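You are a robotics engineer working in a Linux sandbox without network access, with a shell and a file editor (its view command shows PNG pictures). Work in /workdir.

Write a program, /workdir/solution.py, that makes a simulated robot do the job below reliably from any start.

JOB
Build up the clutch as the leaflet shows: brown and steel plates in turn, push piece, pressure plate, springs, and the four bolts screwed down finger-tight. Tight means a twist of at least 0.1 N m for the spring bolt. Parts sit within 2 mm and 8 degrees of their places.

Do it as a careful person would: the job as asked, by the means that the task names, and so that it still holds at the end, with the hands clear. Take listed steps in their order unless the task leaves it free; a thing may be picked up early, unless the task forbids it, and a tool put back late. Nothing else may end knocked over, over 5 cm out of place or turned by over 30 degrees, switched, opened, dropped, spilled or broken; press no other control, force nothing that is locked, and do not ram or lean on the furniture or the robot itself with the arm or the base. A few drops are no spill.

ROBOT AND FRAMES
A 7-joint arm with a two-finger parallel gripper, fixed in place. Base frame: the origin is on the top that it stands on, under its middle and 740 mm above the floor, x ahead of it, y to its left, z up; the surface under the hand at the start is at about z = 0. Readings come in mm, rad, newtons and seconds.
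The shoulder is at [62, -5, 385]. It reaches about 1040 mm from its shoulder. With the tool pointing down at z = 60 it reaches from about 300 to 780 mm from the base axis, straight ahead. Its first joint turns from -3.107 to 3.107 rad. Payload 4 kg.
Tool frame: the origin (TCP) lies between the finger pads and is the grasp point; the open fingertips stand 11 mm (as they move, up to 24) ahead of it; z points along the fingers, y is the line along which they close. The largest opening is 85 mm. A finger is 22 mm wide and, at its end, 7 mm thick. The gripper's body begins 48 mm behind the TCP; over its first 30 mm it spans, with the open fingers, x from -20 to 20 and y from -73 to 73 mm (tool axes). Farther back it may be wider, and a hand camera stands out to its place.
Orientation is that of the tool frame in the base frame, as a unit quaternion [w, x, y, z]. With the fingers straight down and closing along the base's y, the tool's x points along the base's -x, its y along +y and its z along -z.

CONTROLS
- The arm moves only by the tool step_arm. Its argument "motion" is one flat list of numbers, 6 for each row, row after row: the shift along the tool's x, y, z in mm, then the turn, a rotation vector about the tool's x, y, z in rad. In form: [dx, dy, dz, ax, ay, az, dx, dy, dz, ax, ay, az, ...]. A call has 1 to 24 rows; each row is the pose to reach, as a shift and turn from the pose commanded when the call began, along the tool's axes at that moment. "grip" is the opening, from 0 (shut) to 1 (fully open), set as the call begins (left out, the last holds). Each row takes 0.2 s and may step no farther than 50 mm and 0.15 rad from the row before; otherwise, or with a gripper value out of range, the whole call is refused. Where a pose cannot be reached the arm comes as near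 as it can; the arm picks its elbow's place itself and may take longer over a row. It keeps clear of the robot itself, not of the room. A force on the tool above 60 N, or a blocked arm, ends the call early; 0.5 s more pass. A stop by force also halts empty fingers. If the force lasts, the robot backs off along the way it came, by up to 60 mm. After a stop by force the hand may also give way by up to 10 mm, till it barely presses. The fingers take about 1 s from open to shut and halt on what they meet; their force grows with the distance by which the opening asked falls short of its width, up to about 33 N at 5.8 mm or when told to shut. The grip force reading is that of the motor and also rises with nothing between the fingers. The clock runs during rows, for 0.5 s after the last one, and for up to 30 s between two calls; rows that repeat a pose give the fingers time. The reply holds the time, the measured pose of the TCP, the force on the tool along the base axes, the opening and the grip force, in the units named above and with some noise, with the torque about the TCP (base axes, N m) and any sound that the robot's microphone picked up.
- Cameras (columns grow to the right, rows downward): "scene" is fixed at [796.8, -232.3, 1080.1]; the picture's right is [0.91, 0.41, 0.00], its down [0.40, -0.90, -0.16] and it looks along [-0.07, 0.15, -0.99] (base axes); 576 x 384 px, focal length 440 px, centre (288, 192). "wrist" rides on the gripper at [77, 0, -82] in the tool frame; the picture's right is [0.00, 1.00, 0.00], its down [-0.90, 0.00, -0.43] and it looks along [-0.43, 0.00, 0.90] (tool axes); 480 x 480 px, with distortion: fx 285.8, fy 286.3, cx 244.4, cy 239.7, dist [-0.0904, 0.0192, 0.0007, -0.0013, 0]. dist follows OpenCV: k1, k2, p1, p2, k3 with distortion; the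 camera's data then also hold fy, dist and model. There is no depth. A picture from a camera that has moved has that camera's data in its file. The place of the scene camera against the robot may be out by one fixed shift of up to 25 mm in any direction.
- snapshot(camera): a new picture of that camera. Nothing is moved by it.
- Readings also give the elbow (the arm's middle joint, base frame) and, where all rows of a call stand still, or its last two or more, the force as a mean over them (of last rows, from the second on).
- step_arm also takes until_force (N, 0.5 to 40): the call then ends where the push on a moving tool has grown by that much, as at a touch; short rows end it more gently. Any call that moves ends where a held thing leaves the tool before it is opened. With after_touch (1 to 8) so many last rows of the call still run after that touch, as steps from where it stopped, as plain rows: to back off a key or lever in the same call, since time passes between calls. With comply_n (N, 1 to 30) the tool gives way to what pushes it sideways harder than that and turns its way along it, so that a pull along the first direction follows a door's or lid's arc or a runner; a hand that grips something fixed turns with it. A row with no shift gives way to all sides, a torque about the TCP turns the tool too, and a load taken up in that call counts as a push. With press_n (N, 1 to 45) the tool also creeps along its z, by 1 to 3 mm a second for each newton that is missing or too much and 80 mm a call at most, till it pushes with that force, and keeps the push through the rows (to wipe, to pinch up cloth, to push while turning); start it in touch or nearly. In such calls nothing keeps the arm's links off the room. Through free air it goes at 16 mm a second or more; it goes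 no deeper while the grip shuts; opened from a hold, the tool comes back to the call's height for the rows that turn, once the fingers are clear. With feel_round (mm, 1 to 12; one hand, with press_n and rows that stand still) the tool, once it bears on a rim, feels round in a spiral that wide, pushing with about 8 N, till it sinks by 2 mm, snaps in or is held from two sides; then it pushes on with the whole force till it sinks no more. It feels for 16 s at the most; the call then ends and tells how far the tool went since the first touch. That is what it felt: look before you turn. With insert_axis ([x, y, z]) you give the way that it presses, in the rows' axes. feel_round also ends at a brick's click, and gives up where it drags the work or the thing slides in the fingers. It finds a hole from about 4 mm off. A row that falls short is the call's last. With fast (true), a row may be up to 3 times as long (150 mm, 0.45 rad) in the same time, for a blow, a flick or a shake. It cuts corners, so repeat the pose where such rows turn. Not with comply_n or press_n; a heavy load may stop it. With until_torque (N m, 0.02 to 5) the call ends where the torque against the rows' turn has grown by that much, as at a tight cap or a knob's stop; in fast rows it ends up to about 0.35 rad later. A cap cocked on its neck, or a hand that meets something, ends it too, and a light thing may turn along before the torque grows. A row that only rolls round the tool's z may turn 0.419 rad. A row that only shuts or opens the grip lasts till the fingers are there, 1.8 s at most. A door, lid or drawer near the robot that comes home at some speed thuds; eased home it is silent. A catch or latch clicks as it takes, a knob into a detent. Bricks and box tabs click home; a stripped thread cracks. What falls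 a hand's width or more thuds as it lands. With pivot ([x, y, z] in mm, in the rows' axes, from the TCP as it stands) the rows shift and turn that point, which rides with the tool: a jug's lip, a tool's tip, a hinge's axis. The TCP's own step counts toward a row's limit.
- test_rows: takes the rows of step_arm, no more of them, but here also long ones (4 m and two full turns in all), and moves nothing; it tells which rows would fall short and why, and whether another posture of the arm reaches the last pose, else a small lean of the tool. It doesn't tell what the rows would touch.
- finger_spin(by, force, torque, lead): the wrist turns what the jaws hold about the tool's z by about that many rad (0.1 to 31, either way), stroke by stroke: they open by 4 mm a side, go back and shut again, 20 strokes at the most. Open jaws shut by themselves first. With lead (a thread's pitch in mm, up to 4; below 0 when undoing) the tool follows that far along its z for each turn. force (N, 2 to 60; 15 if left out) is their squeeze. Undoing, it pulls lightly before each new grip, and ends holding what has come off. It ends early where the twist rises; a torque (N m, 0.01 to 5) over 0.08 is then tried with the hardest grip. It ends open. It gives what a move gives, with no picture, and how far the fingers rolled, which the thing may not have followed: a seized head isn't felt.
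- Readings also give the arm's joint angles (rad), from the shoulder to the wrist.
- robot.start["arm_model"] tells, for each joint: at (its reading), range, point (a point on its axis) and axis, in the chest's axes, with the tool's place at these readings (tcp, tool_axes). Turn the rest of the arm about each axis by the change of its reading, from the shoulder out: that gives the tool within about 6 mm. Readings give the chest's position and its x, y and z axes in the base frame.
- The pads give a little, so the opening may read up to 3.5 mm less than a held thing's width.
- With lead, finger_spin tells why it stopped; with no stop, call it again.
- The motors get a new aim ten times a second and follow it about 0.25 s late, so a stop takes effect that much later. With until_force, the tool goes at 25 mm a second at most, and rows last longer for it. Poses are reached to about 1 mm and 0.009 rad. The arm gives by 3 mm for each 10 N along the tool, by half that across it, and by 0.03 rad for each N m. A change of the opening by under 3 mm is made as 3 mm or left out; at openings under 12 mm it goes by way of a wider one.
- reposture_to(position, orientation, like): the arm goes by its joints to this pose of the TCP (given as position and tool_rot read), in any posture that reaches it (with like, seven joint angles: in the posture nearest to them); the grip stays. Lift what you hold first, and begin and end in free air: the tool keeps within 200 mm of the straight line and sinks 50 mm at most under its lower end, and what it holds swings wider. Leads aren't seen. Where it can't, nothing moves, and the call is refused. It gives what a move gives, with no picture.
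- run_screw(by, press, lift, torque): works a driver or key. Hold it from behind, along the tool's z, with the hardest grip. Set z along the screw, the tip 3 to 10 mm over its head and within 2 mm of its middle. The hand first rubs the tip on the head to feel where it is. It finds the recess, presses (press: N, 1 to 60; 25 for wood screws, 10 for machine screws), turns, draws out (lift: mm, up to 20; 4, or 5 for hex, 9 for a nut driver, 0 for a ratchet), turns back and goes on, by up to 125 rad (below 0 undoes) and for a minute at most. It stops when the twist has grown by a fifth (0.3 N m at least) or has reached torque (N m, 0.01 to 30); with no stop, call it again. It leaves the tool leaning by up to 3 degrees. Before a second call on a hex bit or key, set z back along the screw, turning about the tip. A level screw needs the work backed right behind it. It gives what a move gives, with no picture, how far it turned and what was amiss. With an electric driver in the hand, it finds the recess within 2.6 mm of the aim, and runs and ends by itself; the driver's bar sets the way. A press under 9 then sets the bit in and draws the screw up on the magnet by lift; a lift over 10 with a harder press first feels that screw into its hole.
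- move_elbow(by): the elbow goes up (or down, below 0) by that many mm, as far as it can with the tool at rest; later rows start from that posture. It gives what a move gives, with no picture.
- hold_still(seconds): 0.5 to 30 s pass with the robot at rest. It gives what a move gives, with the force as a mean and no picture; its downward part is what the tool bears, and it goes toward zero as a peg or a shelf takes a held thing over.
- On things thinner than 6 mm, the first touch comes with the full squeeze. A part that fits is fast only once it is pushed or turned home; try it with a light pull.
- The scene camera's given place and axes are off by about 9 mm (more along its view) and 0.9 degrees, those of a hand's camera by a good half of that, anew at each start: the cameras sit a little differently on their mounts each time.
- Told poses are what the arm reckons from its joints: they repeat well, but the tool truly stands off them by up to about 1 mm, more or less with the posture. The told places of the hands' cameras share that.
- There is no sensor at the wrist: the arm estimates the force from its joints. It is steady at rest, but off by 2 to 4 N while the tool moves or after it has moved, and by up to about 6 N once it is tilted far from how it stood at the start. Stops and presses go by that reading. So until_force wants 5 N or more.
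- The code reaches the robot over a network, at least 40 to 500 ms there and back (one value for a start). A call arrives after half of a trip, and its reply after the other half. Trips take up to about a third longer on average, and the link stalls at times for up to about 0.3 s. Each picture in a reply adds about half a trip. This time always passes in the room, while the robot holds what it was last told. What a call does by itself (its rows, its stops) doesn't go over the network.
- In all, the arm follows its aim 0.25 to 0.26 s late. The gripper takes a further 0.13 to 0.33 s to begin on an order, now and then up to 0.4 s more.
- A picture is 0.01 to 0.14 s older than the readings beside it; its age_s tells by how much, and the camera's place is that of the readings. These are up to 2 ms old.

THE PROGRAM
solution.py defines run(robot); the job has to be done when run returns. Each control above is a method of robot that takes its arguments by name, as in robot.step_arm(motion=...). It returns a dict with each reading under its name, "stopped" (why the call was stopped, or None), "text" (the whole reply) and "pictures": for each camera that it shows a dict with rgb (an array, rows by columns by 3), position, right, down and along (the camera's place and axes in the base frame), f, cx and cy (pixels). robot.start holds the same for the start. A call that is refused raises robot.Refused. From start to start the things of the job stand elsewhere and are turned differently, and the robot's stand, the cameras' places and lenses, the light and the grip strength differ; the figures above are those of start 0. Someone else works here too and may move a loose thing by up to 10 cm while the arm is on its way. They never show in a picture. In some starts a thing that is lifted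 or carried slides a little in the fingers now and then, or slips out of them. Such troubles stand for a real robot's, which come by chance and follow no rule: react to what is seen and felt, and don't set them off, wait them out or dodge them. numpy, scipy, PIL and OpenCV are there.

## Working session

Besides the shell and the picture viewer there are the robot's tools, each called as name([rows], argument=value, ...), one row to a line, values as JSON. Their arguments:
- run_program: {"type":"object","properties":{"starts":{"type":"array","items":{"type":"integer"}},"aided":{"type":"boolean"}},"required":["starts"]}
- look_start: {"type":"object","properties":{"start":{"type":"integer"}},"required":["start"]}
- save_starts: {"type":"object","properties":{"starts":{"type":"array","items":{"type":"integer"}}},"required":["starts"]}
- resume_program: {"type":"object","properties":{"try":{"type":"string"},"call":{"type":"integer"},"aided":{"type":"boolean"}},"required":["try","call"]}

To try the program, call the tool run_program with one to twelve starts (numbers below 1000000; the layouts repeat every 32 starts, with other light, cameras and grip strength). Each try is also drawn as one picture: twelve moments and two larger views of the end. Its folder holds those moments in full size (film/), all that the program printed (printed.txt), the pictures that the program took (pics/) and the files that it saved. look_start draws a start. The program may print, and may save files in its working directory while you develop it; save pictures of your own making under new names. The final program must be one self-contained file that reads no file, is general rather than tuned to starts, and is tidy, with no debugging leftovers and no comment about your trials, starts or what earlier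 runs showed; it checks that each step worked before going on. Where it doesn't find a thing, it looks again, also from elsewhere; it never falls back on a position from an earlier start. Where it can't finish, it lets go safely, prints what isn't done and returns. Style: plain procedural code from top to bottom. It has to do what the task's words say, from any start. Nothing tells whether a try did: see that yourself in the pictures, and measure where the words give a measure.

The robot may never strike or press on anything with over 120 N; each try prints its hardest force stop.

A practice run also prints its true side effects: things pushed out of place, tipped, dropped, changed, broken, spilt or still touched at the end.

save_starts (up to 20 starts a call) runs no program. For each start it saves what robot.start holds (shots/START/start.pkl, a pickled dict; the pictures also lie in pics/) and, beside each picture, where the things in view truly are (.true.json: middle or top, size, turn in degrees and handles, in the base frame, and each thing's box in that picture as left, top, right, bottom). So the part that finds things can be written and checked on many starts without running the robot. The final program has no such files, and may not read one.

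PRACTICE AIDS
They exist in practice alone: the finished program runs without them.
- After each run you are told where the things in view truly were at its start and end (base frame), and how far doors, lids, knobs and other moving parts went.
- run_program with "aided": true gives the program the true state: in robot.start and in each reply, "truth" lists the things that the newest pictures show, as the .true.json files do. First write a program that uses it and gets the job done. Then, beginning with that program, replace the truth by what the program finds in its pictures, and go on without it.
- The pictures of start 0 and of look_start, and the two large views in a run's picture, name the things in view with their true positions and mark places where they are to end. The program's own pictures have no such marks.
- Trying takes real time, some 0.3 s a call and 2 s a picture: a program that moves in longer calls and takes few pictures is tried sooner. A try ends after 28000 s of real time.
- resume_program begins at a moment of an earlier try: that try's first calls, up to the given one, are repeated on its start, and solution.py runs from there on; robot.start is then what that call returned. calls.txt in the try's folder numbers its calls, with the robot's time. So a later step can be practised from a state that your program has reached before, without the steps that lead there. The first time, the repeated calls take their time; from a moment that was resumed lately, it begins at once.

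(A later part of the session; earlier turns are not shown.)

```bash
cd /workdir; cat src/3_parts.py
```

```text
# ---------------------------------------------------------------- how the parts look

def line(start, end, count):
    way = np.subtract(end, start, dtype=float)
    return np.c_[start + np.outer((np.arange(count) + 0.5) / count, way), np.tile(way / np.linalg.norm(way), (count, 1))]


def repeated(outline, times):
    """An outline copied so many times round the z axis."""
    turns = [spin(2 * np.pi * k / times) for k in range(times)]
    return np.vstack([placed(turn, outline.reshape(-1, 3)).reshape(-1, 6) for turn in turns])


def arc(radius, start, end, count):
    angles = np.linspace(start, end, count) * DEG
    return np.c_[radius * outward(angles), outward(angles + np.pi / 2)]


@cache
def ring_outline(kind):
    """A ring's edges, each running with the plate on its left. A tab or a gap lies along x."""
    if kind == "friction plate":
        return repeated(np.vstack([
            arc(53.7, 11, 34, 6), arc(41.3, 0, 37.5, 6) * (1, 1, 1, -1, -1, -1), line((61.5, -4.5, 0), (61.5, 4.5, 0), 3),
            line((54.5, -6, 0), (60.5, -6, 0), 3), line((60.5, 6, 0), (54.5, 6, 0), 3)]), 8)
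    tooth = np.vstack([line((37.5, 3, 0), (37.5, -3, 0), 2), line((40, 4.25, 0), (38, 4.25, 0), 2),
                       line((38, -4.25, 0), (40, -4.25, 0), 2)])
    return repeated(np.vstack([arc(53.5, 0, 25, 6), arc(41, -4, 4, 2) * (1, 1, 1, -1, -1, -1),
                               placed(spin(15 * DEG), tooth.reshape(-1, 3)).reshape(-1, 6)]), 12)


def buried(kind, points):
    """Which of these points, in a part's frame, lie inside it."""
    radius, inside = np.hypot(points[..., 0], points[..., 1]), False
    for outer, low, high in LOOKS[kind]:
        across = radius
        if kind == "bolt" and outer == HEX_CORNER:
            across = abs(points @ outward(np.array([30, 90, 150]) * DEG).T).max(-1) / np.cos(30 * DEG)
        inside = inside | (across < outer - 0.05) & (points[..., 2] > low + 0.05) & (points[..., 2] < high - 0.05)
    return inside


def outline_of(kind, eye):
    """The edges of a part that can be seen from a place in its frame."""
    if kind in RINGS:
        edges = ring_outline(kind).copy()
        wall_hidden = np.cross(edges[:, 3:], eye - edges[:, :3])[:, 2] > 0
        edges[:, 2] = np.sign(eye[2]) * SHAPES[kind][0][2] * wall_hidden
        return edges
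    edges = []
    for radius, low, high in LOOKS[kind]:
        if kind == "bolt" and radius == HEX_CORNER:
            corner, neighbour = radius * outward([0, 60 * DEG])
            edges.append(repeated(np.vstack([line(corner + z * UP, neighbour + z * UP, 4) for z in (low, high)]
                                            + [line(corner + low * UP, corner + high * UP, 4)]), 6))
            continue
        edges += [circle(radius, z, int(min(4 * radius, 72))) for z in (low, high)[high - low < 1:]]
        graze = np.arccos(min(radius / np.hypot(*eye[:2]), 1))
        for side in radius * outward(np.arctan2(eye[1], eye[0]) + np.array([graze, -graze])):
            edges.append(line(side + low * UP, side + high * UP, int((high - low) / 2) + 1))
    if kind == "spring":
        edges += [circle(7.3, z, 32) for z in LOOKS[kind][0][1:]]
    if kind == "pressure plate":
        edges += [circle(6.8, 7.5, 32, post) for post in POSTS] + [circle(radius, 24.5, 28) for radius in (7.1, 11.2)]
    edges = np.vstack(edges)
    sights = eye - edges[:, :3]
    sights /= np.linalg.norm(sights, axis=1, keepdims=True)
    steps = np.r_[0.3, 0.7, np.arange(1.2, 30, 1.0)][:, None, None]
    return edges[~buried(kind, edges[:, :3] + steps * sights).any(0)]


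def tint(picture, kind):
    """How much each pixel has the colour of this kind of part, judged against the board's wood."""
    if kind in picture.tints:
        return picture.tints[kind]
    red, blue = picture.redness - S.wood[0], picture.blueness - S.wood[1]
    if kind == "friction plate":
        margin = np.minimum((red - 0.06) / 0.08, (blue + 0.62) / 0.15)
    elif kind == "push piece":
        margin = (-blue - 0.42) / 0.25
    elif kind == "spring":
        margin = (blue - 0.55) / 0.3
    else:
        margin = np.minimum(np.minimum((blue - 0.1) / 0.14, (0.7 - blue) / 0.15), (red + 0.3) / 0.08)
    picture.tints[kind] = np.clip(margin, 0, 1).astype(np.float32)
    return picture.tints[kind]


def measure_wood(pictures):
    points = placed(S.board, [(side * x, y, BOARD_TOP) for side in (-1, 1) for x in range(120, 400, 10) for y in (-72, 76)])
    colours = []
    for picture in pictures:
        pixels = project(picture, points)
        pixels = pixels[in_view(picture, pixels)]
        colours.append(np.c_[sample(picture.redness, pixels), sample(picture.blueness, pixels)])
    S.wood = np.median(np.vstack(colours), axis=0)


# ---------------------------------------------------------------- a part's exact pose

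def colour_share(pictures, kind, pose, shifts):
    """For each of these shifts of a part, how much of its body shows its colour."""
    body = np.vstack([circle(max(radius - 6, 0.6 * radius), (low + high) / 2, 6 + int(radius / 3))[:, :3]
                      for radius, low, high in SHAPES[kind]])
    total, count = 0, 0
    for picture in pictures:
        pixels = project(picture, placed(pose, body) + shifts[:, None])
        seen = in_view(picture, pixels)
        total, count = total + (sample(tint(picture, kind), pixels) * seen).sum(1), count + seen.sum(1)
    return total / np.maximum(count, 0.3 * len(body))


def refit(pictures, kind, pose, spread, reaches=(3, 2, 1.5), axes=np.eye(3)):
    """Fits a part from a close guess. Returns its pose and how well the pictures bear it out."""
    pose, agreeing = fit(pictures, partial(outline_of, kind), pose, spread, reaches, axes)
    return pose, agreeing * min(1.0, colour_share(pictures, kind, pose, np.zeros((1, 3)))[0] / 0.6)


def best_yaw(pictures, kind, pose):
    """The part turned about its own axis so that its tabs, teeth, holes or flats lie on edges."""
    if kind not in PERIODS:
        return pose
    turns = [pose @ spin(angle) for angle in np.arange(-0.5, 0.5, 1 / 15) * PERIODS[kind]]
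    return max(turns, key=lambda turn: shift_scores(pictures, partial(outline_of, kind), turn, np.zeros((1, 3)), 1.2))


def likeliest(pictures, kind, trials, count):
    """Of trial poses, each with its trial shifts, the few that match colour and edges best."""
    ranked, blur = [], 3.0 if kind in PLATES else 1.8
    for pose, shifts in trials:
        colour = colour_share(pictures, kind, pose, shifts)
        likely = np.argsort(-colour)[:max(150, len(shifts) // 8)]
        scores = 0.5 * colour[likely] + shift_scores(pictures, partial(outline_of, kind), pose, shifts[likely], blur)
        ranked.append((scores.max(), moved_to(pose, pose[:3, 3] + shifts[likely[scores.argmax()]])))
    return [pose for _, pose in sorted(ranked, key=lambda trial: -trial[0])[:count]]


def resting(kind, lean, heading):
    """A part's pose on a floor at height zero, its z leaning towards the heading."""
    turn = spin(heading) @ pose_of(turn=(0, lean, 0)) @ spin(30 * DEG)
    return raised(turn, -placed(turn, surface_points(kind))[:, 2].min())


def resolve(pictures, kind, guess, within, floors, leans, relief):
    """Searches pictures around a guess for a part that leans by one of these angles on one of these floors."""
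    shifts = level_grid(guess[:3, 3] * (1, 1, 0), within, 3.0 if kind in PLATES else 2.0).reshape(-1, 3)
    layers = [shifts + floor * UP for floor in floors]
    trials = []
    for lean in leans:
        if lean % 180 == 0:
            trials += [(resting(kind, lean * DEG, 0), layer) for layer in layers]
        else:
            step = 15 if lean in RESTING_LEANS.get(kind, ()) else 30
            trials += [(resting(kind, lean * DEG, heading * DEG), np.vstack(layers)) for heading in range(0, 360, step)]
    results = []
    for pose in [best_yaw(pictures, kind, guess), *likeliest(pictures, kind, trials, 6)]:
        pose = refit(pictures, kind, pose, (4, 4, 4, 0.1, 0.1, 0), (7, 4, 2.5) if kind in PLATES else (4, 2.5))[0]
        pose, quality = refit(pictures, kind, best_yaw(pictures, kind, pose), (2, 2, 2, 0.1, 0.1, 0.1))
        sunk = kind == "bolt" and pose[2, 3] < relief[cells_of(level_grid(pose[:3, 3], 3, 3))].min() - 2.5
        results.append((pose, 0.0 if sunk else quality))
    return max(results, key=lambda result: result[1] - 0.015 * lean_of(result[0]))


def leaning(pose, lean):
    """The pose with its z brought to this angle from the vertical."""
    axis = np.cross(pose[:3, 2], UP)
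    turn = axis / max(np.linalg.norm(axis), 1e-9) * (lean_of(pose) - lean)
    return moved_to(pose_of(turn=turn) @ pose, pose[:3, 3])


def floors_near(kind, place, relief):
    """The commonest heights on which a part may rest near a place."""
    under = relief[cells_of(level_grid(place, 60 if kind in PLATES else 22, 2))]
    heights, counts = np.unique(2 * np.rint(under / 2), return_counts=True)
    return list(heights[np.argsort(-counts)[:4]])


def ragged(kind, lean):
    """A spring on its side shows its coils rather than clean edges."""
    return kind == "spring" and lean > 60 * DEG


def pose_in(pictures, kind, guess, within, relief, floors=()):
    """The pose of a part that lies near a guess, on the relief or on these floors, and its quality."""
    floors, leans = [*floors_near(kind, guess[:3, 3], relief), *floors], RESTING_LEANS.get(kind, (0,))
    pose, quality = resolve(pictures, kind, guess, within, floors, leans, relief)
    if quality < 0.55:
        floors = np.arange(min(floors), max(floors) + 6, 7)
        odd_leans = (10, 20, 32, 45, 60) if kind in PLATES else (20, 40, 78, 140)
        propped = resolve(pictures, kind, guess, within, floors, odd_leans, relief)
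        if propped[1] > quality + 0.05:
            pose, quality = propped
    if kind == "spring" and pose[2, 2] < 0:
        pose = upturned(pose)
    for lean in np.array(leans) * DEG:
        window, allowance = (16 * DEG, 0.14) if ragged(kind, lean) else (7 * DEG, 0.04)
        if quality and abs(lean_of(pose) - lean) < window:
            at_rest = refit(pictures, kind, best_yaw(pictures, kind, leaning(pose, lean)), (2, 2, 2, 0, 0, 0.1))
            if at_rest[1] > quality - allowance:
                return at_rest
    return pose, quality


# ---------------------------------------------------------------- spotting parts from high up

def work_grid():
    return np.meshgrid(np.arange(*WORK_AREA[:2], CELL), np.arange(*WORK_AREA[2:], CELL))


def ground_view(picture, height):
    """The pixels that show the work area at this height, and how far to trust each of them."""
    if height not in picture.ground:
        x, y = work_grid()
        eye = local(S.board, picture.pose[:3, 3])
        pixels = project(picture, placed(S.board, np.dstack([x, y, 0 * x + height])))
        slope_x, slope_y = (eye[0] - x) / (eye[2] - height), (eye[1] - y) / (eye[2] - height)
        weight = np.exp(-3 * (slope_x ** 2 + slope_y ** 2))
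        for top, radius in ((40, 76), (RIM_TOP, 62)):
            weight *= np.hypot(x + slope_x * (top - height), y + slope_y * (top - height)) > radius
        weight *= (height == 0) | (y - slope_y * height > S.table_edge)
        picture.ground[height] = pixels.astype(np.float32), weight.astype(np.float32)
    return picture.ground[height]


def colour_map(pictures, kind, height):
    """How much of a part's colour shows over the work area at this height, and what of it is seen."""
    total, weights = 0, 0
    for picture in pictures:
        pixels, weight = ground_view(picture, height)
        weight = weight * cv2.remap(picture.free, pixels, None, cv2.INTER_NEAREST)
        total = total + weight * cv2.remap(tint(picture, kind), pixels, None, cv2.INTER_LINEAR)
        weights = weights + weight
    return total / np.maximum(weights, 1e-3), weights > 0.03


def likeness(kind, colour, known):
    """How much the colour map about each cell looks like this kind of part."""
    def mean(values, inner, outer):
        value, share = band_mean(values, known, inner, outer, CELL)
        return value * np.minimum(share / 0.7, 1)

    if kind in RINGS:
        return mean(colour, 43, 52) - 0.5 * mean(colour, 20, 34) - 0.5 * mean(colour, 64, 72)
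    if kind == "pressure plate":
        return np.minimum(mean(colour, 43, 52), mean(colour, 10, 38)) - mean(colour, 60, 70)
    return mean(colour, 0, 9) - 0.7 * mean(colour, 16, 20)


def measure_table(pictures):
    """Finds how far bare table reaches: to its front edge, and back to the leaflet's foot."""
    x, y = work_grid()
    (grey, known), (blue, _) = (colour_map(pictures, kind, 0) for kind in ("bolt", "spring"))
    covered = ((grey + blue > 0.3) | ~known).astype(np.uint8)
    covered = cv2.morphologyEx(covered, cv2.MORPH_CLOSE, np.ones((3, 3), np.uint8))
    covered = cv2.morphologyEx(covered, cv2.MORPH_OPEN, np.ones((3, 17), np.uint8)) > 0
    foot = minimum_filter1d(np.where(covered & (y > 95), y, y.max()).min(0), 25) - 5
    S.leaflet_foot = np.interp(np.arange(-600, 600), x[0], foot)
    S.table_edge = np.median(np.where(covered & (y < -240), y, y.min()).max(0)) + 3
    S.bare = bare_relief()


def hide(pictures, points, margin):
    """Masks what shows at these points, and so many pixels around them."""
    for picture in pictures:
        pixels = project(picture, points)
        shade = np.zeros_like(picture.free)
        shade[tuple(np.rint(pixels[in_view(picture, pixels)][:, ::-1]).astype(int).T)] = 1
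        picture.free[cv2.dilate(shade, np.ones((2 * margin + 1,) * 2, np.uint8)) > 0] = 0


def spots_of(pictures, kind):
    """Rough places of whatever looks like this kind of part outside the basket, the likeliest first."""
    x, y = work_grid()
    heights, scores = (4, 14, 24, 34), []
    for height in heights:
        colour, known = colour_map(pictures, kind, height)
        score = likeness(kind, colour, known & (np.hypot(x, y) > 78))
        scores.append(score * (y < S.leaflet_foot[x.astype(int) + 600] - 12))
    level = np.argmax(scores, axis=0)
    cells = peaks(np.max(scores, axis=0), *((0.3, 22) if kind in PLATES else (0.2, 9)))
    return [placed(S.board, (x[cell], y[cell], heights[level[cell]])) for cell in cells]


def nearest_views(pictures, kind, place):
    """The three pictures that show a part's place from nearest above."""
    around = place + (47 if kind in PLATES else 20) * outward(np.arange(0, 6, 0.5))
    showing = [picture for picture in pictures if in_view(picture, project(picture, around)).mean() > 0.4]
    return sorted(showing, key=lambda picture: np.linalg.norm((picture.pose[:3, 3] - place)[:2]))[:3]


def new_part(kind, pose, quality=0.0):
    return SimpleNamespace(kind=kind, pose=pose, quality=quality, measured=quality > 0.5,
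                           tries=0, misgrips=0, tight=False)


def parts_in(pictures):
    """Lists the loose parts outside the basket that pictures from high up show."""
    S.parts = []
    for kind in COUNTS:
        missing = COUNTS[kind] - sum(part.kind == kind for part in S.fitted)
        relief, found = relief_without(), []
        for place in spots_of(pictures, kind)[:missing + 2 * (missing > 0)]:
            views = nearest_views(pictures, kind, place)
            if not views:
                continue
            pose, quality = pose_in(views, kind, pose_of(place), 9, relief)
            if all(distance(pose, other.pose) > 8 for other in found):
                found.append(new_part(kind, pose, quality))
        found.sort(key=lambda part: -part.quality)
        S.parts += found[:missing]
        S.spares[kind] = found[missing:]
        for part in found[:missing]:
            if part.measured and kind != "spring":
                hide(pictures, placed(part.pose, surface_points(kind)), 4)
```

```bash
cd /workdir; cat src/4_look.py src/5_plan.py
```

```text
# ---------------------------------------------------------------- looking

def bearing_of(point):
    """The direction from the shoulder to a point, seen from above."""
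    return float(np.arctan2(point[1] - S.shoulder[1], point[0] - S.shoulder[0]))


def eye_on(target, tool, away, back, aside=0.0):
    """The tool shifted so that its camera sees the target at this distance and these angles."""
    sight = np.array([-np.tan(back), np.tan(aside), 1.0])
    return moved_to(tool, target - tool[:3, :3] @ (EYE + away * sight / np.linalg.norm(sight)))


def look_at(target, away, angles=((10, 0),), turn=0.0):
    """Pictures of a place, one for each pair of viewing angles; turn asks for another side."""
    relief, hand = widened(relief_without(), 6), hand_points(85)
    walls, options = widened(S.bare, 12), []
    for heading, tilt in product(np.arange(-120, 121, 30) * DEG, np.array([-30, -15, 0, 12, 24, 36, 48]) * DEG):
        tools = [eye_on(target, hand_down(bearing_of(target) + heading, tilt), away, back * DEG, aside * DEG)
                 for back, aside in angles]
        joints = [joints_for(tool) for tool in tools]
        if any(j is None for j in joints) or min(arm_clearance(j, hand, relief) for j in joints) < 15:
            continue
        sights = np.array([np.linspace(target, placed(tool, EYE), 30)[4:] for tool in tools])
        hidden = (sights[..., 2] < walls[cells_of(sights)]).any(1).sum()
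        cost = max(map(awkwardness, joints)) + 2 * abs(tilt - 6 * DEG) + abs(heading - turn) * (2 if turn else 0.2)
        options.append((cost + 2 * hidden, tools))
    if not options:
        return look_at(target, away + 35, angles, turn) if away < 330 else []
    tools = min(options, key=lambda option: option[0])[1]
    if distance(tools[-1], S.tool) < distance(tools[0], S.tool):
        tools.reverse()
    if not travel(tools[0], 85):
        return []
    return [take_picture() for tool in tools if tool is tools[0] or not move(tool)]


def set_board(posts):
    S.board = S.basket = raised(posts, -POST_TOP)
    S.bare = bare_relief()


def posts_pose():
    return raised(S.basket, POST_TOP)


def locate_basket():
    """Finds the basket with the scene camera and then its posts with the wrist camera."""
    for swing in (0.0, 0.5, -0.5, 0.0):
        if swing:
            goal = moved_to(hand_down(swing), S.shoulder + 450 * outward(swing) + 50 * UP)
            move(moved_to(S.aim, (*S.aim[:2, 3], goal[2, 3])))
            reposture(goal, joints_for(goal))
        S.board = S.basket = find_board(take_picture("scene"))
        if S.board is None:
            continue
        S.bare = widened(bare_relief(), 50)
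        for picture in look_at(posts_pose()[:3, 3], 205, turn=swing):
            posts = find_posts(picture, posts_pose(), 70)
            if posts is not None:
                set_board(posts)
                return
    raise RuntimeError("the basket was not found")


def calibrate():
    """Views the posts with the hand turned all round, and feels their height with a fingertip."""
    middle, views = posts_pose()[:3, 3], []
    for heading, height, aside in ((0, 170, 0), (-130, 170, 0), (-130, 65, 0), (-45, 65, 0), (45, 65, 0),
                                   (130, 65, 0), (130, 170, 0), (0, 100, 75), (0, 100, -75)):
        tool = hand_down(bearing_of(middle) + heading * DEG)
        tool = moved_to(tool, middle + height * UP) @ pose_of((-abs(aside), aside, 0))
        if joints_for(tool) is not None and travel(tool):
            picture = take_picture()
            seen = find_posts(picture, posts_pose(), 16)
            if seen is not None:
                views.append((picture, seen))
    if len(views) < 5:
        raise RuntimeError("the posts were not seen well enough to calibrate the camera")
    posts = adjust_mount(views, moved_to(posts_pose(), (*middle[:2], POST_TOP)), 3.0)
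    set_board(posts)
    set_grip(0)
    touch = moved_to(hand_down(bearing_of(middle)), placed(posts, POSTS[0]) + tip_reach(0) * UP)
    travel(raised(touch, 30))
    move(raised(touch, 10))
    if not feel_to(raised(touch, -10), 1.5):
        raise RuntimeError("the posts are not where they were seen")
    posts[2, 3] = S.tool[2, 3] - tip_reach(0)
    move(raised(touch, 40))
    for _ in range(3):
        for picture, seen in views:
            remount(picture)
            seen[:] = fit_posts([picture], posts, (2, 2, 8, 0, 0, 0.03), (3, 1.5, 1.5))[0]
        posts = adjust_mount(views, posts, 0.05)
    set_board(posts)


def follow_basket(pictures):
    """Measures the basket anew, for it slides easily. What is fitted in it goes along."""
    spread = (3, 3, 0.7, 0, 0, 0.05)
    posts, agreeing = fit_posts(pictures, posts_pose(), spread, (5, 3, 1.5, 1.5))
    for picture in pictures:
        if agreeing < 0.55 and (found := find_posts(picture, posts_pose(), 100)) is not None:
            posts, agreeing = fit_posts(pictures, moved_to(found, (*found[:2, 3], posts[2, 3])), spread, (4, 2, 1.5))
    if agreeing < 0.55:
        return
    basket, S.basket_in_doubt = moved_to(posts, (*posts[:2, 3], S.basket[2, 3])), False
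    shift = basket @ np.linalg.inv(S.basket)
    if distance(basket, S.basket) > 1.2 or abs(heading_of(shift)) > DEG:
        S.basket = basket
        S.bare = bare_relief()
        for part in S.fitted:
            part.pose = shift @ part.pose


def survey(turn=0.0):
    """Looks over the whole board from high up and lists the loose parts anew."""
    pictures = []
    for x, y in product((0, -165, -330, 165, 330), (-190, -20)):
        patch = placed(S.board, level_grid((x, y, 20), 85, 17).reshape(-1, 3))
        covered = np.zeros(len(patch), bool)
        for picture in pictures:
            sight = picture.pose[:3, 3] - patch
            covered |= in_view(picture, project(picture, patch)) & (np.hypot(*sight[:, :2].T) < 0.8 * sight[:, 2])
        if covered.mean() < 0.95:
            pictures += look_at(placed(S.board, (x, y, 20)), 310, turn=turn)
    if S.wood is None:
        measure_wood(pictures)
        measure_table(pictures)
    parts_in(pictures)


def in_basket(part):
    return np.linalg.norm((part.pose - S.basket)[:2, 3]) < 60


def examine(part, seat, within=9.0, turn=0.0):
    """Measures a part from close by. Tells whether it is about where it was thought to be."""
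    place = part.pose[:3, 3]
    if part.kind in PLATES:
        pictures = look_at(place, 215, ((10, -13), (10, 13)), turn)
    else:
        pictures = look_at(place, 165, ((0, -22), (30, 0), (0, 22)), turn)
    if not pictures:
        return False
    if in_basket(part):
        follow_basket(pictures)
    if part.kind == "push piece":
        hide(pictures, placed(posts_pose(), POSTS[:, None] + surface_points("post top")), 1)
    for other in S.fitted:
        if other.kind == part.kind not in PLATES and other is not part:
            hide(pictures, placed(other.pose, surface_points(other.kind)), 2)
    near_seat = np.linalg.norm((place - seat[:3, 3])[:2]) < 30
    floors = [pose[2, 3] - resting(part.kind, 0, 0)[2, 3] for pose in (seat, part.pose) if near_seat]
    pose, part.quality = pose_in(pictures, part.kind, part.pose, within, relief_without(part), floors)
    part.measured = part.quality > (0.35 if ragged(part.kind, lean_of(pose)) else 0.45)
    if part.measured:
        part.pose = pose
    return part.measured


def begin(robot):
    S.robot, S.aim, S.mount, S.leaflet_foot = robot, None, np.eye(4), 95.0
    S.parts, S.spares, S.fitted, S.table_edge, S.wood = [], {}, [], WORK_AREA[2], None
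    S.failed_grips, S.basket_in_doubt = [], False
    measure_arm(robot.start)
    note(robot.start)


# ---------------------------------------------------------------- choosing how to take and put a part

def pad_on(point, heading, tilt, across, depth, width):
    """The tool with this point between its pads, so far off their middle and so far from their tips."""
    return moved_to(hand_down(heading, tilt), point) @ pose_of((-across, 0, depth - tip_reach(width)))


def ring_grips(kind):
    """Pinches across a ring's band, centred on the line along which the pads touch it.

    Yields a cost, the tool's poses in the part's frame, the width, and how far the fingertips may
    press into the floor. A brown plate swivels where a pad's end crosses it at a flat angle.
    """
    angle, radius, width = RING_HOLDS[kind]
    for tilt, below, side in product(np.array([0.01, 10, 20, 30, 42, 50]) * DEG, (10, 8, 6.5, 5, 3.7, 2.5), (1, -1)):
        across = min(0, below / (2 * np.sin(tilt)) - 11)
        depth = (below - (across + 11) * np.sin(tilt)) / np.cos(tilt)
        contact = min((below - 1) / np.sin(tilt), 22) / np.cos(tilt)
        swivel = 0.042 / tilt ** 3 * (kind == "friction plate" and below < 22 * np.sin(tilt) + 2.4)
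        sink = 2.6 * (below < 3)
        grip = spin(angle) @ pad_on((radius, 0, 0), side * np.pi / 2, tilt, across, depth, width)
        cost = 1.5 * tilt + 0.15 * abs(below - 6.5 - 7 * tilt) + swivel + sink + max(0, 8 - contact)
        yield cost, [turn @ grip for turn in turns_of(kind, grip)], width, sink


def fouls(kind, grip, width):
    """Whether the fingers would meet a wider portion of the part before they shut to this width."""
    x, y, z = local(grip, surface_points(kind)).T
    return ((abs(x) < 12) & (abs(y) > width / 2 + 1.2) & (z < tip_reach(width) + 1)).any()


def solid_grips(part):
    """Grips across a part's axis: on its top end or, where it has toppled, on its rim or stem."""
    down, lean, grips = -part.pose[2, :3], lean_of(part.pose), []
    turns = [spin(np.arctan2(down[1], down[0]) + angle * DEG) for angle in range(0, 360, 15 if abs(down[2]) > 0.9 else 180)]
    for across, depth in product((-7, -3.5, 0, 3.5, 7), (2.5, 4.2, 6.5)):
        level, width, wanted = HOLDS[part.kind]
        for tilt in np.array([0.01, 10, 20, 30, 40, 50, 62]) * DEG:
            contact = min(depth / np.cos(tilt), (11 + across) / np.sin(tilt))
            cost = 2.5 * tilt + 0.4 * abs(wanted - contact) + 0.06 * abs(across + 11 * np.sin(tilt))
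            grips.append((cost, pad_on(level * UP, 0, tilt, across, depth, width), width))
        for (level, width, cost), slant in product(SIDE_HOLDS.get(part.kind, ()), np.r_[-24:36:12, 36:61:6] * DEG):
            if lean > 45 * DEG:
                cost += abs(slant - 0.4) + 0.08 * abs(across) + 5 / depth
                grips.append((cost, pad_on(level * UP, 0, lean - slant, across, depth, width), width))
    return [(cost, [turn @ grip for turn in turns], width, 0) for cost, grip, width in grips if not fouls(part.kind, grip, width)]


def way_out(tool):
    """The direction along the pads that is nearest to straight up."""
    way = UP - tool[2, 1] * tool[:3, 1]
    return way / np.linalg.norm(way)


def backed_off(tool, by):
    return moved_to(tool, tool[:3, 3] + by * way_out(tool))


def viewpoint(tool):
    """Where the hand waits before a grip, with the part in sight of its camera."""
    return backed_off(tool @ pose_of((0, 0, -32)), 14)


def approach_to(tool, width, reliefs):
    """The roomiest way for the open fingers to stand at a pose: its cost and its opening."""
    for slack, margin, cost in APPROACHES:
        if clearance(tool, hand_points(width + slack), reliefs[margin]) > 0.7:
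            return cost, width + slack
    return np.inf, width


def failures_of(tool):
    """How often a grip much like this one has come to nothing."""
    return sum(distance(tool, other) < 25 and np.linalg.norm((tool - other)[:3, :3]) < 0.5 for other in S.failed_grips)


def picks_of(part, reliefs, steepest):
    """Ways to grip a part where it lies, the plainest first, with the hand at most so far off its axis."""
    grips = ring_grips(part.kind) if part.kind in RINGS else solid_grips(part)
    for plainness, poses, width, sink in sorted(grips, key=lambda grip: grip[0]):
        for flip in (0, np.pi) if np.pi - lean_of(poses[0]) <= steepest else ():
            options = []
            for grip in poses @ spin(flip):
                tool = part.pose @ grip
                joints = joints_for(tool) if abs(tool[2, 1]) < 0.8 else None
                if joints is not None:
                    cost = plainness + awkwardness(joints) + 2 * abs(tool[2, 1]) + 2.5 * failures_of(tool)
                    options.append((cost, grip, raised(tool, sink)))
            best = SimpleNamespace(cost=np.inf)
            for cost, grip, tool in sorted(options, key=lambda option: option[0]):
                if cost < best.cost and clearance(tool, hand_points(width), reliefs[0]) > 0.7:
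                    crowding, opening = approach_to(tool, width, reliefs)
                    waiting = viewpoint(tool)
                    if (cost + crowding < best.cost and joints_for(waiting) is not None
                            and clearance(waiting, hand_points(opening), reliefs[5]) > 2):
                        best = SimpleNamespace(plainness=plainness, cost=cost + crowding, grip=grip,
                                               width=width, opening=opening, sink=sink)
            if best.cost < np.inf:
                yield best


def with_part(kind, grip, width):
    """Points of the hand and of the part in it, in the tool frame, and the room that they need."""
    points, room = hand_points(width)
    held = local(grip, surface_points(kind)[::5])
    return np.vstack([points, held]), np.r_[room, np.zeros(len(held))]


def turns_of(kind, grip):
    """The turns of a held part about its axis that leave it looking the same, squared to the hand."""
    if kind in PLATES:
        return [spin(angle) for angle in np.arange(0, 6.2, PERIODS[kind])]
    return [spin(angle + np.arctan2(grip[0, 1], grip[1, 1])) for angle in np.arange(0, 6.2, 15 * DEG)]


def followable(poses):
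    """Whether the arm can pass through these poses without a leap of its joints."""
    joints = [joints_for(pose) for pose in poses]
    return all(j is not None for j in joints) and abs(np.diff(joints, axis=0)).max() < 0.5


def best_put(kind, grip, width, start, goals, reliefs, leeway=0):
    """The best way to bring a held part to one of these goals (pose, cost, free fall), or None."""
    puts, turns = [], turns_of(kind, grip)
    hand = [np.concatenate(both) for both in zip(hand_points(width), hand_points(width + 4))]
    for goal, cost, fall in goals:
        for turn in turns if lean_of(goal) < 0.01 else turns[::12]:
            tool = goal @ turn @ grip
            joints = joints_for(tool) if tool[2, 2] < -0.3 else None
            rise = np.inf if joints is None else max(0, 0.8 - clearance(tool, hand, reliefs[0 if leeway else 1]))
            if rise <= fall + leeway:
                swing = np.linalg.norm(turn_of(start.T @ tool))
                crowding = 0.6 * (clearance(raised(tool, rise), hand, reliefs[3]) < 0.7)
                effort = awkwardness(joints) + 0.08 * rise + 0.25 * swing + crowding + 1.5 * (1 + tool[2, 2])
                puts.append(SimpleNamespace(cost=cost + effort, goal=goal, pose=raised(goal @ turn, rise)))
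    body = with_part(kind, grip, width)
    for put in sorted(puts, key=lambda put: put.cost)[:6]:
        put.route = route(start, put.pose @ grip, body, reliefs[14], 24 if kind in RINGS else 12)
        if followable([start, *put.route, put.pose @ grip]):
            return put
    return None


def best_plan(part, goals, reliefs, steepest, patience):
    """The best grip and put that bring a part to one of these goals, or None."""
    best = None
    for pick in picks_of(part, reliefs, steepest) if goals else ():
        put = best_put(part.kind, pick.grip, pick.width, backed_off(part.pose @ pick.grip, 20), goals, reliefs)
        if put is not None and (best is None or pick.cost + put.cost < best.total):
            best = SimpleNamespace(**vars(pick), total=pick.cost + put.cost, goals=goals, put=put)
        if best is not None:
            patience -= 1
            if patience <= 0 or pick.plainness + min(cost for _, cost, _ in goals) > best.total:
                break
    return best


def free_spots(relief):
    """A few places on the board with room all round, within easy reach."""
    x, y = work_grid()
    grid = placed(S.board, np.dstack([x, y, 0 * x + BOARD_TOP]))
    bare = abs(relief[cells_of(grid)] - grid[..., 2]) < 1
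    room = CELL * cv2.distanceTransform(bare.astype(np.uint8), cv2.DIST_L2, 5)
    reach = np.linalg.norm((grid - S.shoulder)[..., :2], axis=2)
    score = (np.minimum(room, 45) - abs(reach - 500) / 25) * (room > 25)
    return [grid[cell] for cell in peaks(score, 5, 40)[:4]]


def rests_for(kind, relief):
    """Poses in the clear on the board in which a part can be set down."""
    if kind in PLATES:
        spots = [placed(S.board, (x, y, RAIL_TOP)) for x in (-330, -180, 180, 330) for y in (-148, 8)]
        return [moved_to(S.board, spot - SHAPES[kind][0][1] * UP) for spot in spots
                if relief[cells_of(level_grid(spot, 64, 2))].max() < spot[2] + 1]
    return [pose_of(spot) @ resting(kind, lean * DEG, bearing_of(spot) + heading * DEG) @ spin(-30 * DEG)
            for spot in free_spots(relief) for lean in RESTING_LEANS[kind] if lean < 180
            for heading in (range(90, 271, 30) if lean else (0,))]


def stages_to(seat, kind, reliefs):
    """Lists of goals: the seat, then the rests one move away from it, two moves, and all the others.

    Each comes with the angle by which the hand may be off the part's axis on the way there.
    """
    if kind == "bolt":
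        goals = [(raised(seat, THREAD), 0.0, 0.0)]
    else:
        goals = [(raised(seat, 2), 0.0, HIGHEST_RELEASE[kind] + S.board[2, 3] - seat[2, 3] - 2)]
    yield goals, 70 * DEG
    poses = rests_for(kind, reliefs[0])
    for steepest in (70 * DEG, np.pi):
        plans = [(pose, best_plan(new_part(kind, pose), goals, reliefs, steepest, 1)) for pose in poses]
        goals = [(pose, 0.5 * plan.total + lean_of(pose), 0.0) for pose, plan in plans if plan]
        poses = [pose for pose, plan in plans if not plan]
        yield goals, np.pi
    yield [(pose, 12.0, 0.0) for pose in poses], np.pi


def reliefs_without(part):
    """The relief widened by several margins; the widest is to carry things by."""
    relief = relief_without(part)
    return {margin: widened(relief, margin) for margin in (0, 1, 3, 5, 14)}


def lies_at(part, rest):
    """Whether a toppled part is in this rest already."""
    return lean_of(rest) > 0.1 and distance(rest, part.pose) < 12 and rest[:3, 2] @ part.pose[:3, 2] > np.cos(15 * DEG)


def plan_for(part, seat):
    """How to grip a part so as to bring it to its seat, or else to a better rest. None if it can't be."""
    reliefs = reliefs_without(part)
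    for goals, steepest in stages_to(seat, part.kind, reliefs):
        goals = [goal for goal in goals if not lies_at(part, goal[0])]
        plan = best_plan(part, goals, reliefs, steepest, 40)
        if plan is None and part.kind == "spring" and abs(part.pose[2, 2]) < 0.5:
            part.pose = upturned(part.pose)
            plan = best_plan(part, goals, reliefs, steepest, 40)
        if plan is not None:
            return plan
    return None


def shifts_to_clear(part, relief):
    """Level shifts that slide a part away from its neighbours, the best first."""
    points, ranked = placed(part.pose, surface_points(part.kind)[::3]), []
    for shift in np.vstack([length * outward(np.arange(16) * np.pi / 8) for length in (20, 40)]):
        swept, end = points + np.linspace(0.2, 1, 5)[:, None, None] * shift, part.pose[:3, 3] + shift
        rubbing = max(1, (relief[cells_of(swept)] - swept[..., 2]).max())
        crowding = (relief[cells_of(level_grid(end, 32, 2))] > end[2] - 2).mean()
        overhang = max(0, BOARD_FRONT + 15 - local(S.board, end)[1])
        ranked.append((rubbing + 20 * crowding + 0.2 * overhang, shift))
    return [shift for _, shift in sorted(ranked, key=lambda option: option[0])]


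def drag_for(part):
    """Where the shut fingertips can press on a hemmed-in part, and the shift that frees it; or None."""
    relief, points = relief_without(part), placed(part.pose, surface_points(part.kind))
    tops, walls = points[points[:, 2] > points[:, 2].max() - 4.5], widened(relief, 1)
    presses = []
    for top, heading, tilt, aside in product(tops[::len(tops) // 12 + 1], range(0, 360, 30), (0, 0.3, 0.6), (0, -4, 4)):
        tool = pad_on(top, heading * DEG, tilt, -9 if tilt else -4, 0, 0) @ pose_of((0, aside, 0))
        joints = joints_for(tool)
        if joints is not None and clearance(tool, hand_points(0), walls) > 2:
            off_crest = distance(pose_of(top), part.pose) / 10 + 0.5 * (tops[:, 2].max() - top[2]) + 0.3 * abs(aside)
            presses.append((awkwardness(joints) + 4 * tilt + off_crest, tool))
    presses.sort(key=lambda press: press[0])
    for shift, (_, tool) in product(shifts_to_clear(part, relief)[2 * (part.tries % 3):], presses):
        way = [moved_to(tool, tool[:3, 3] + share * shift) for share in (1, 0.6, 0.3, 0)]
        if all(clearance(pose, hand_points(0), walls) > 2 for pose in way) and followable(way):
            return tool, shift
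    return None
```

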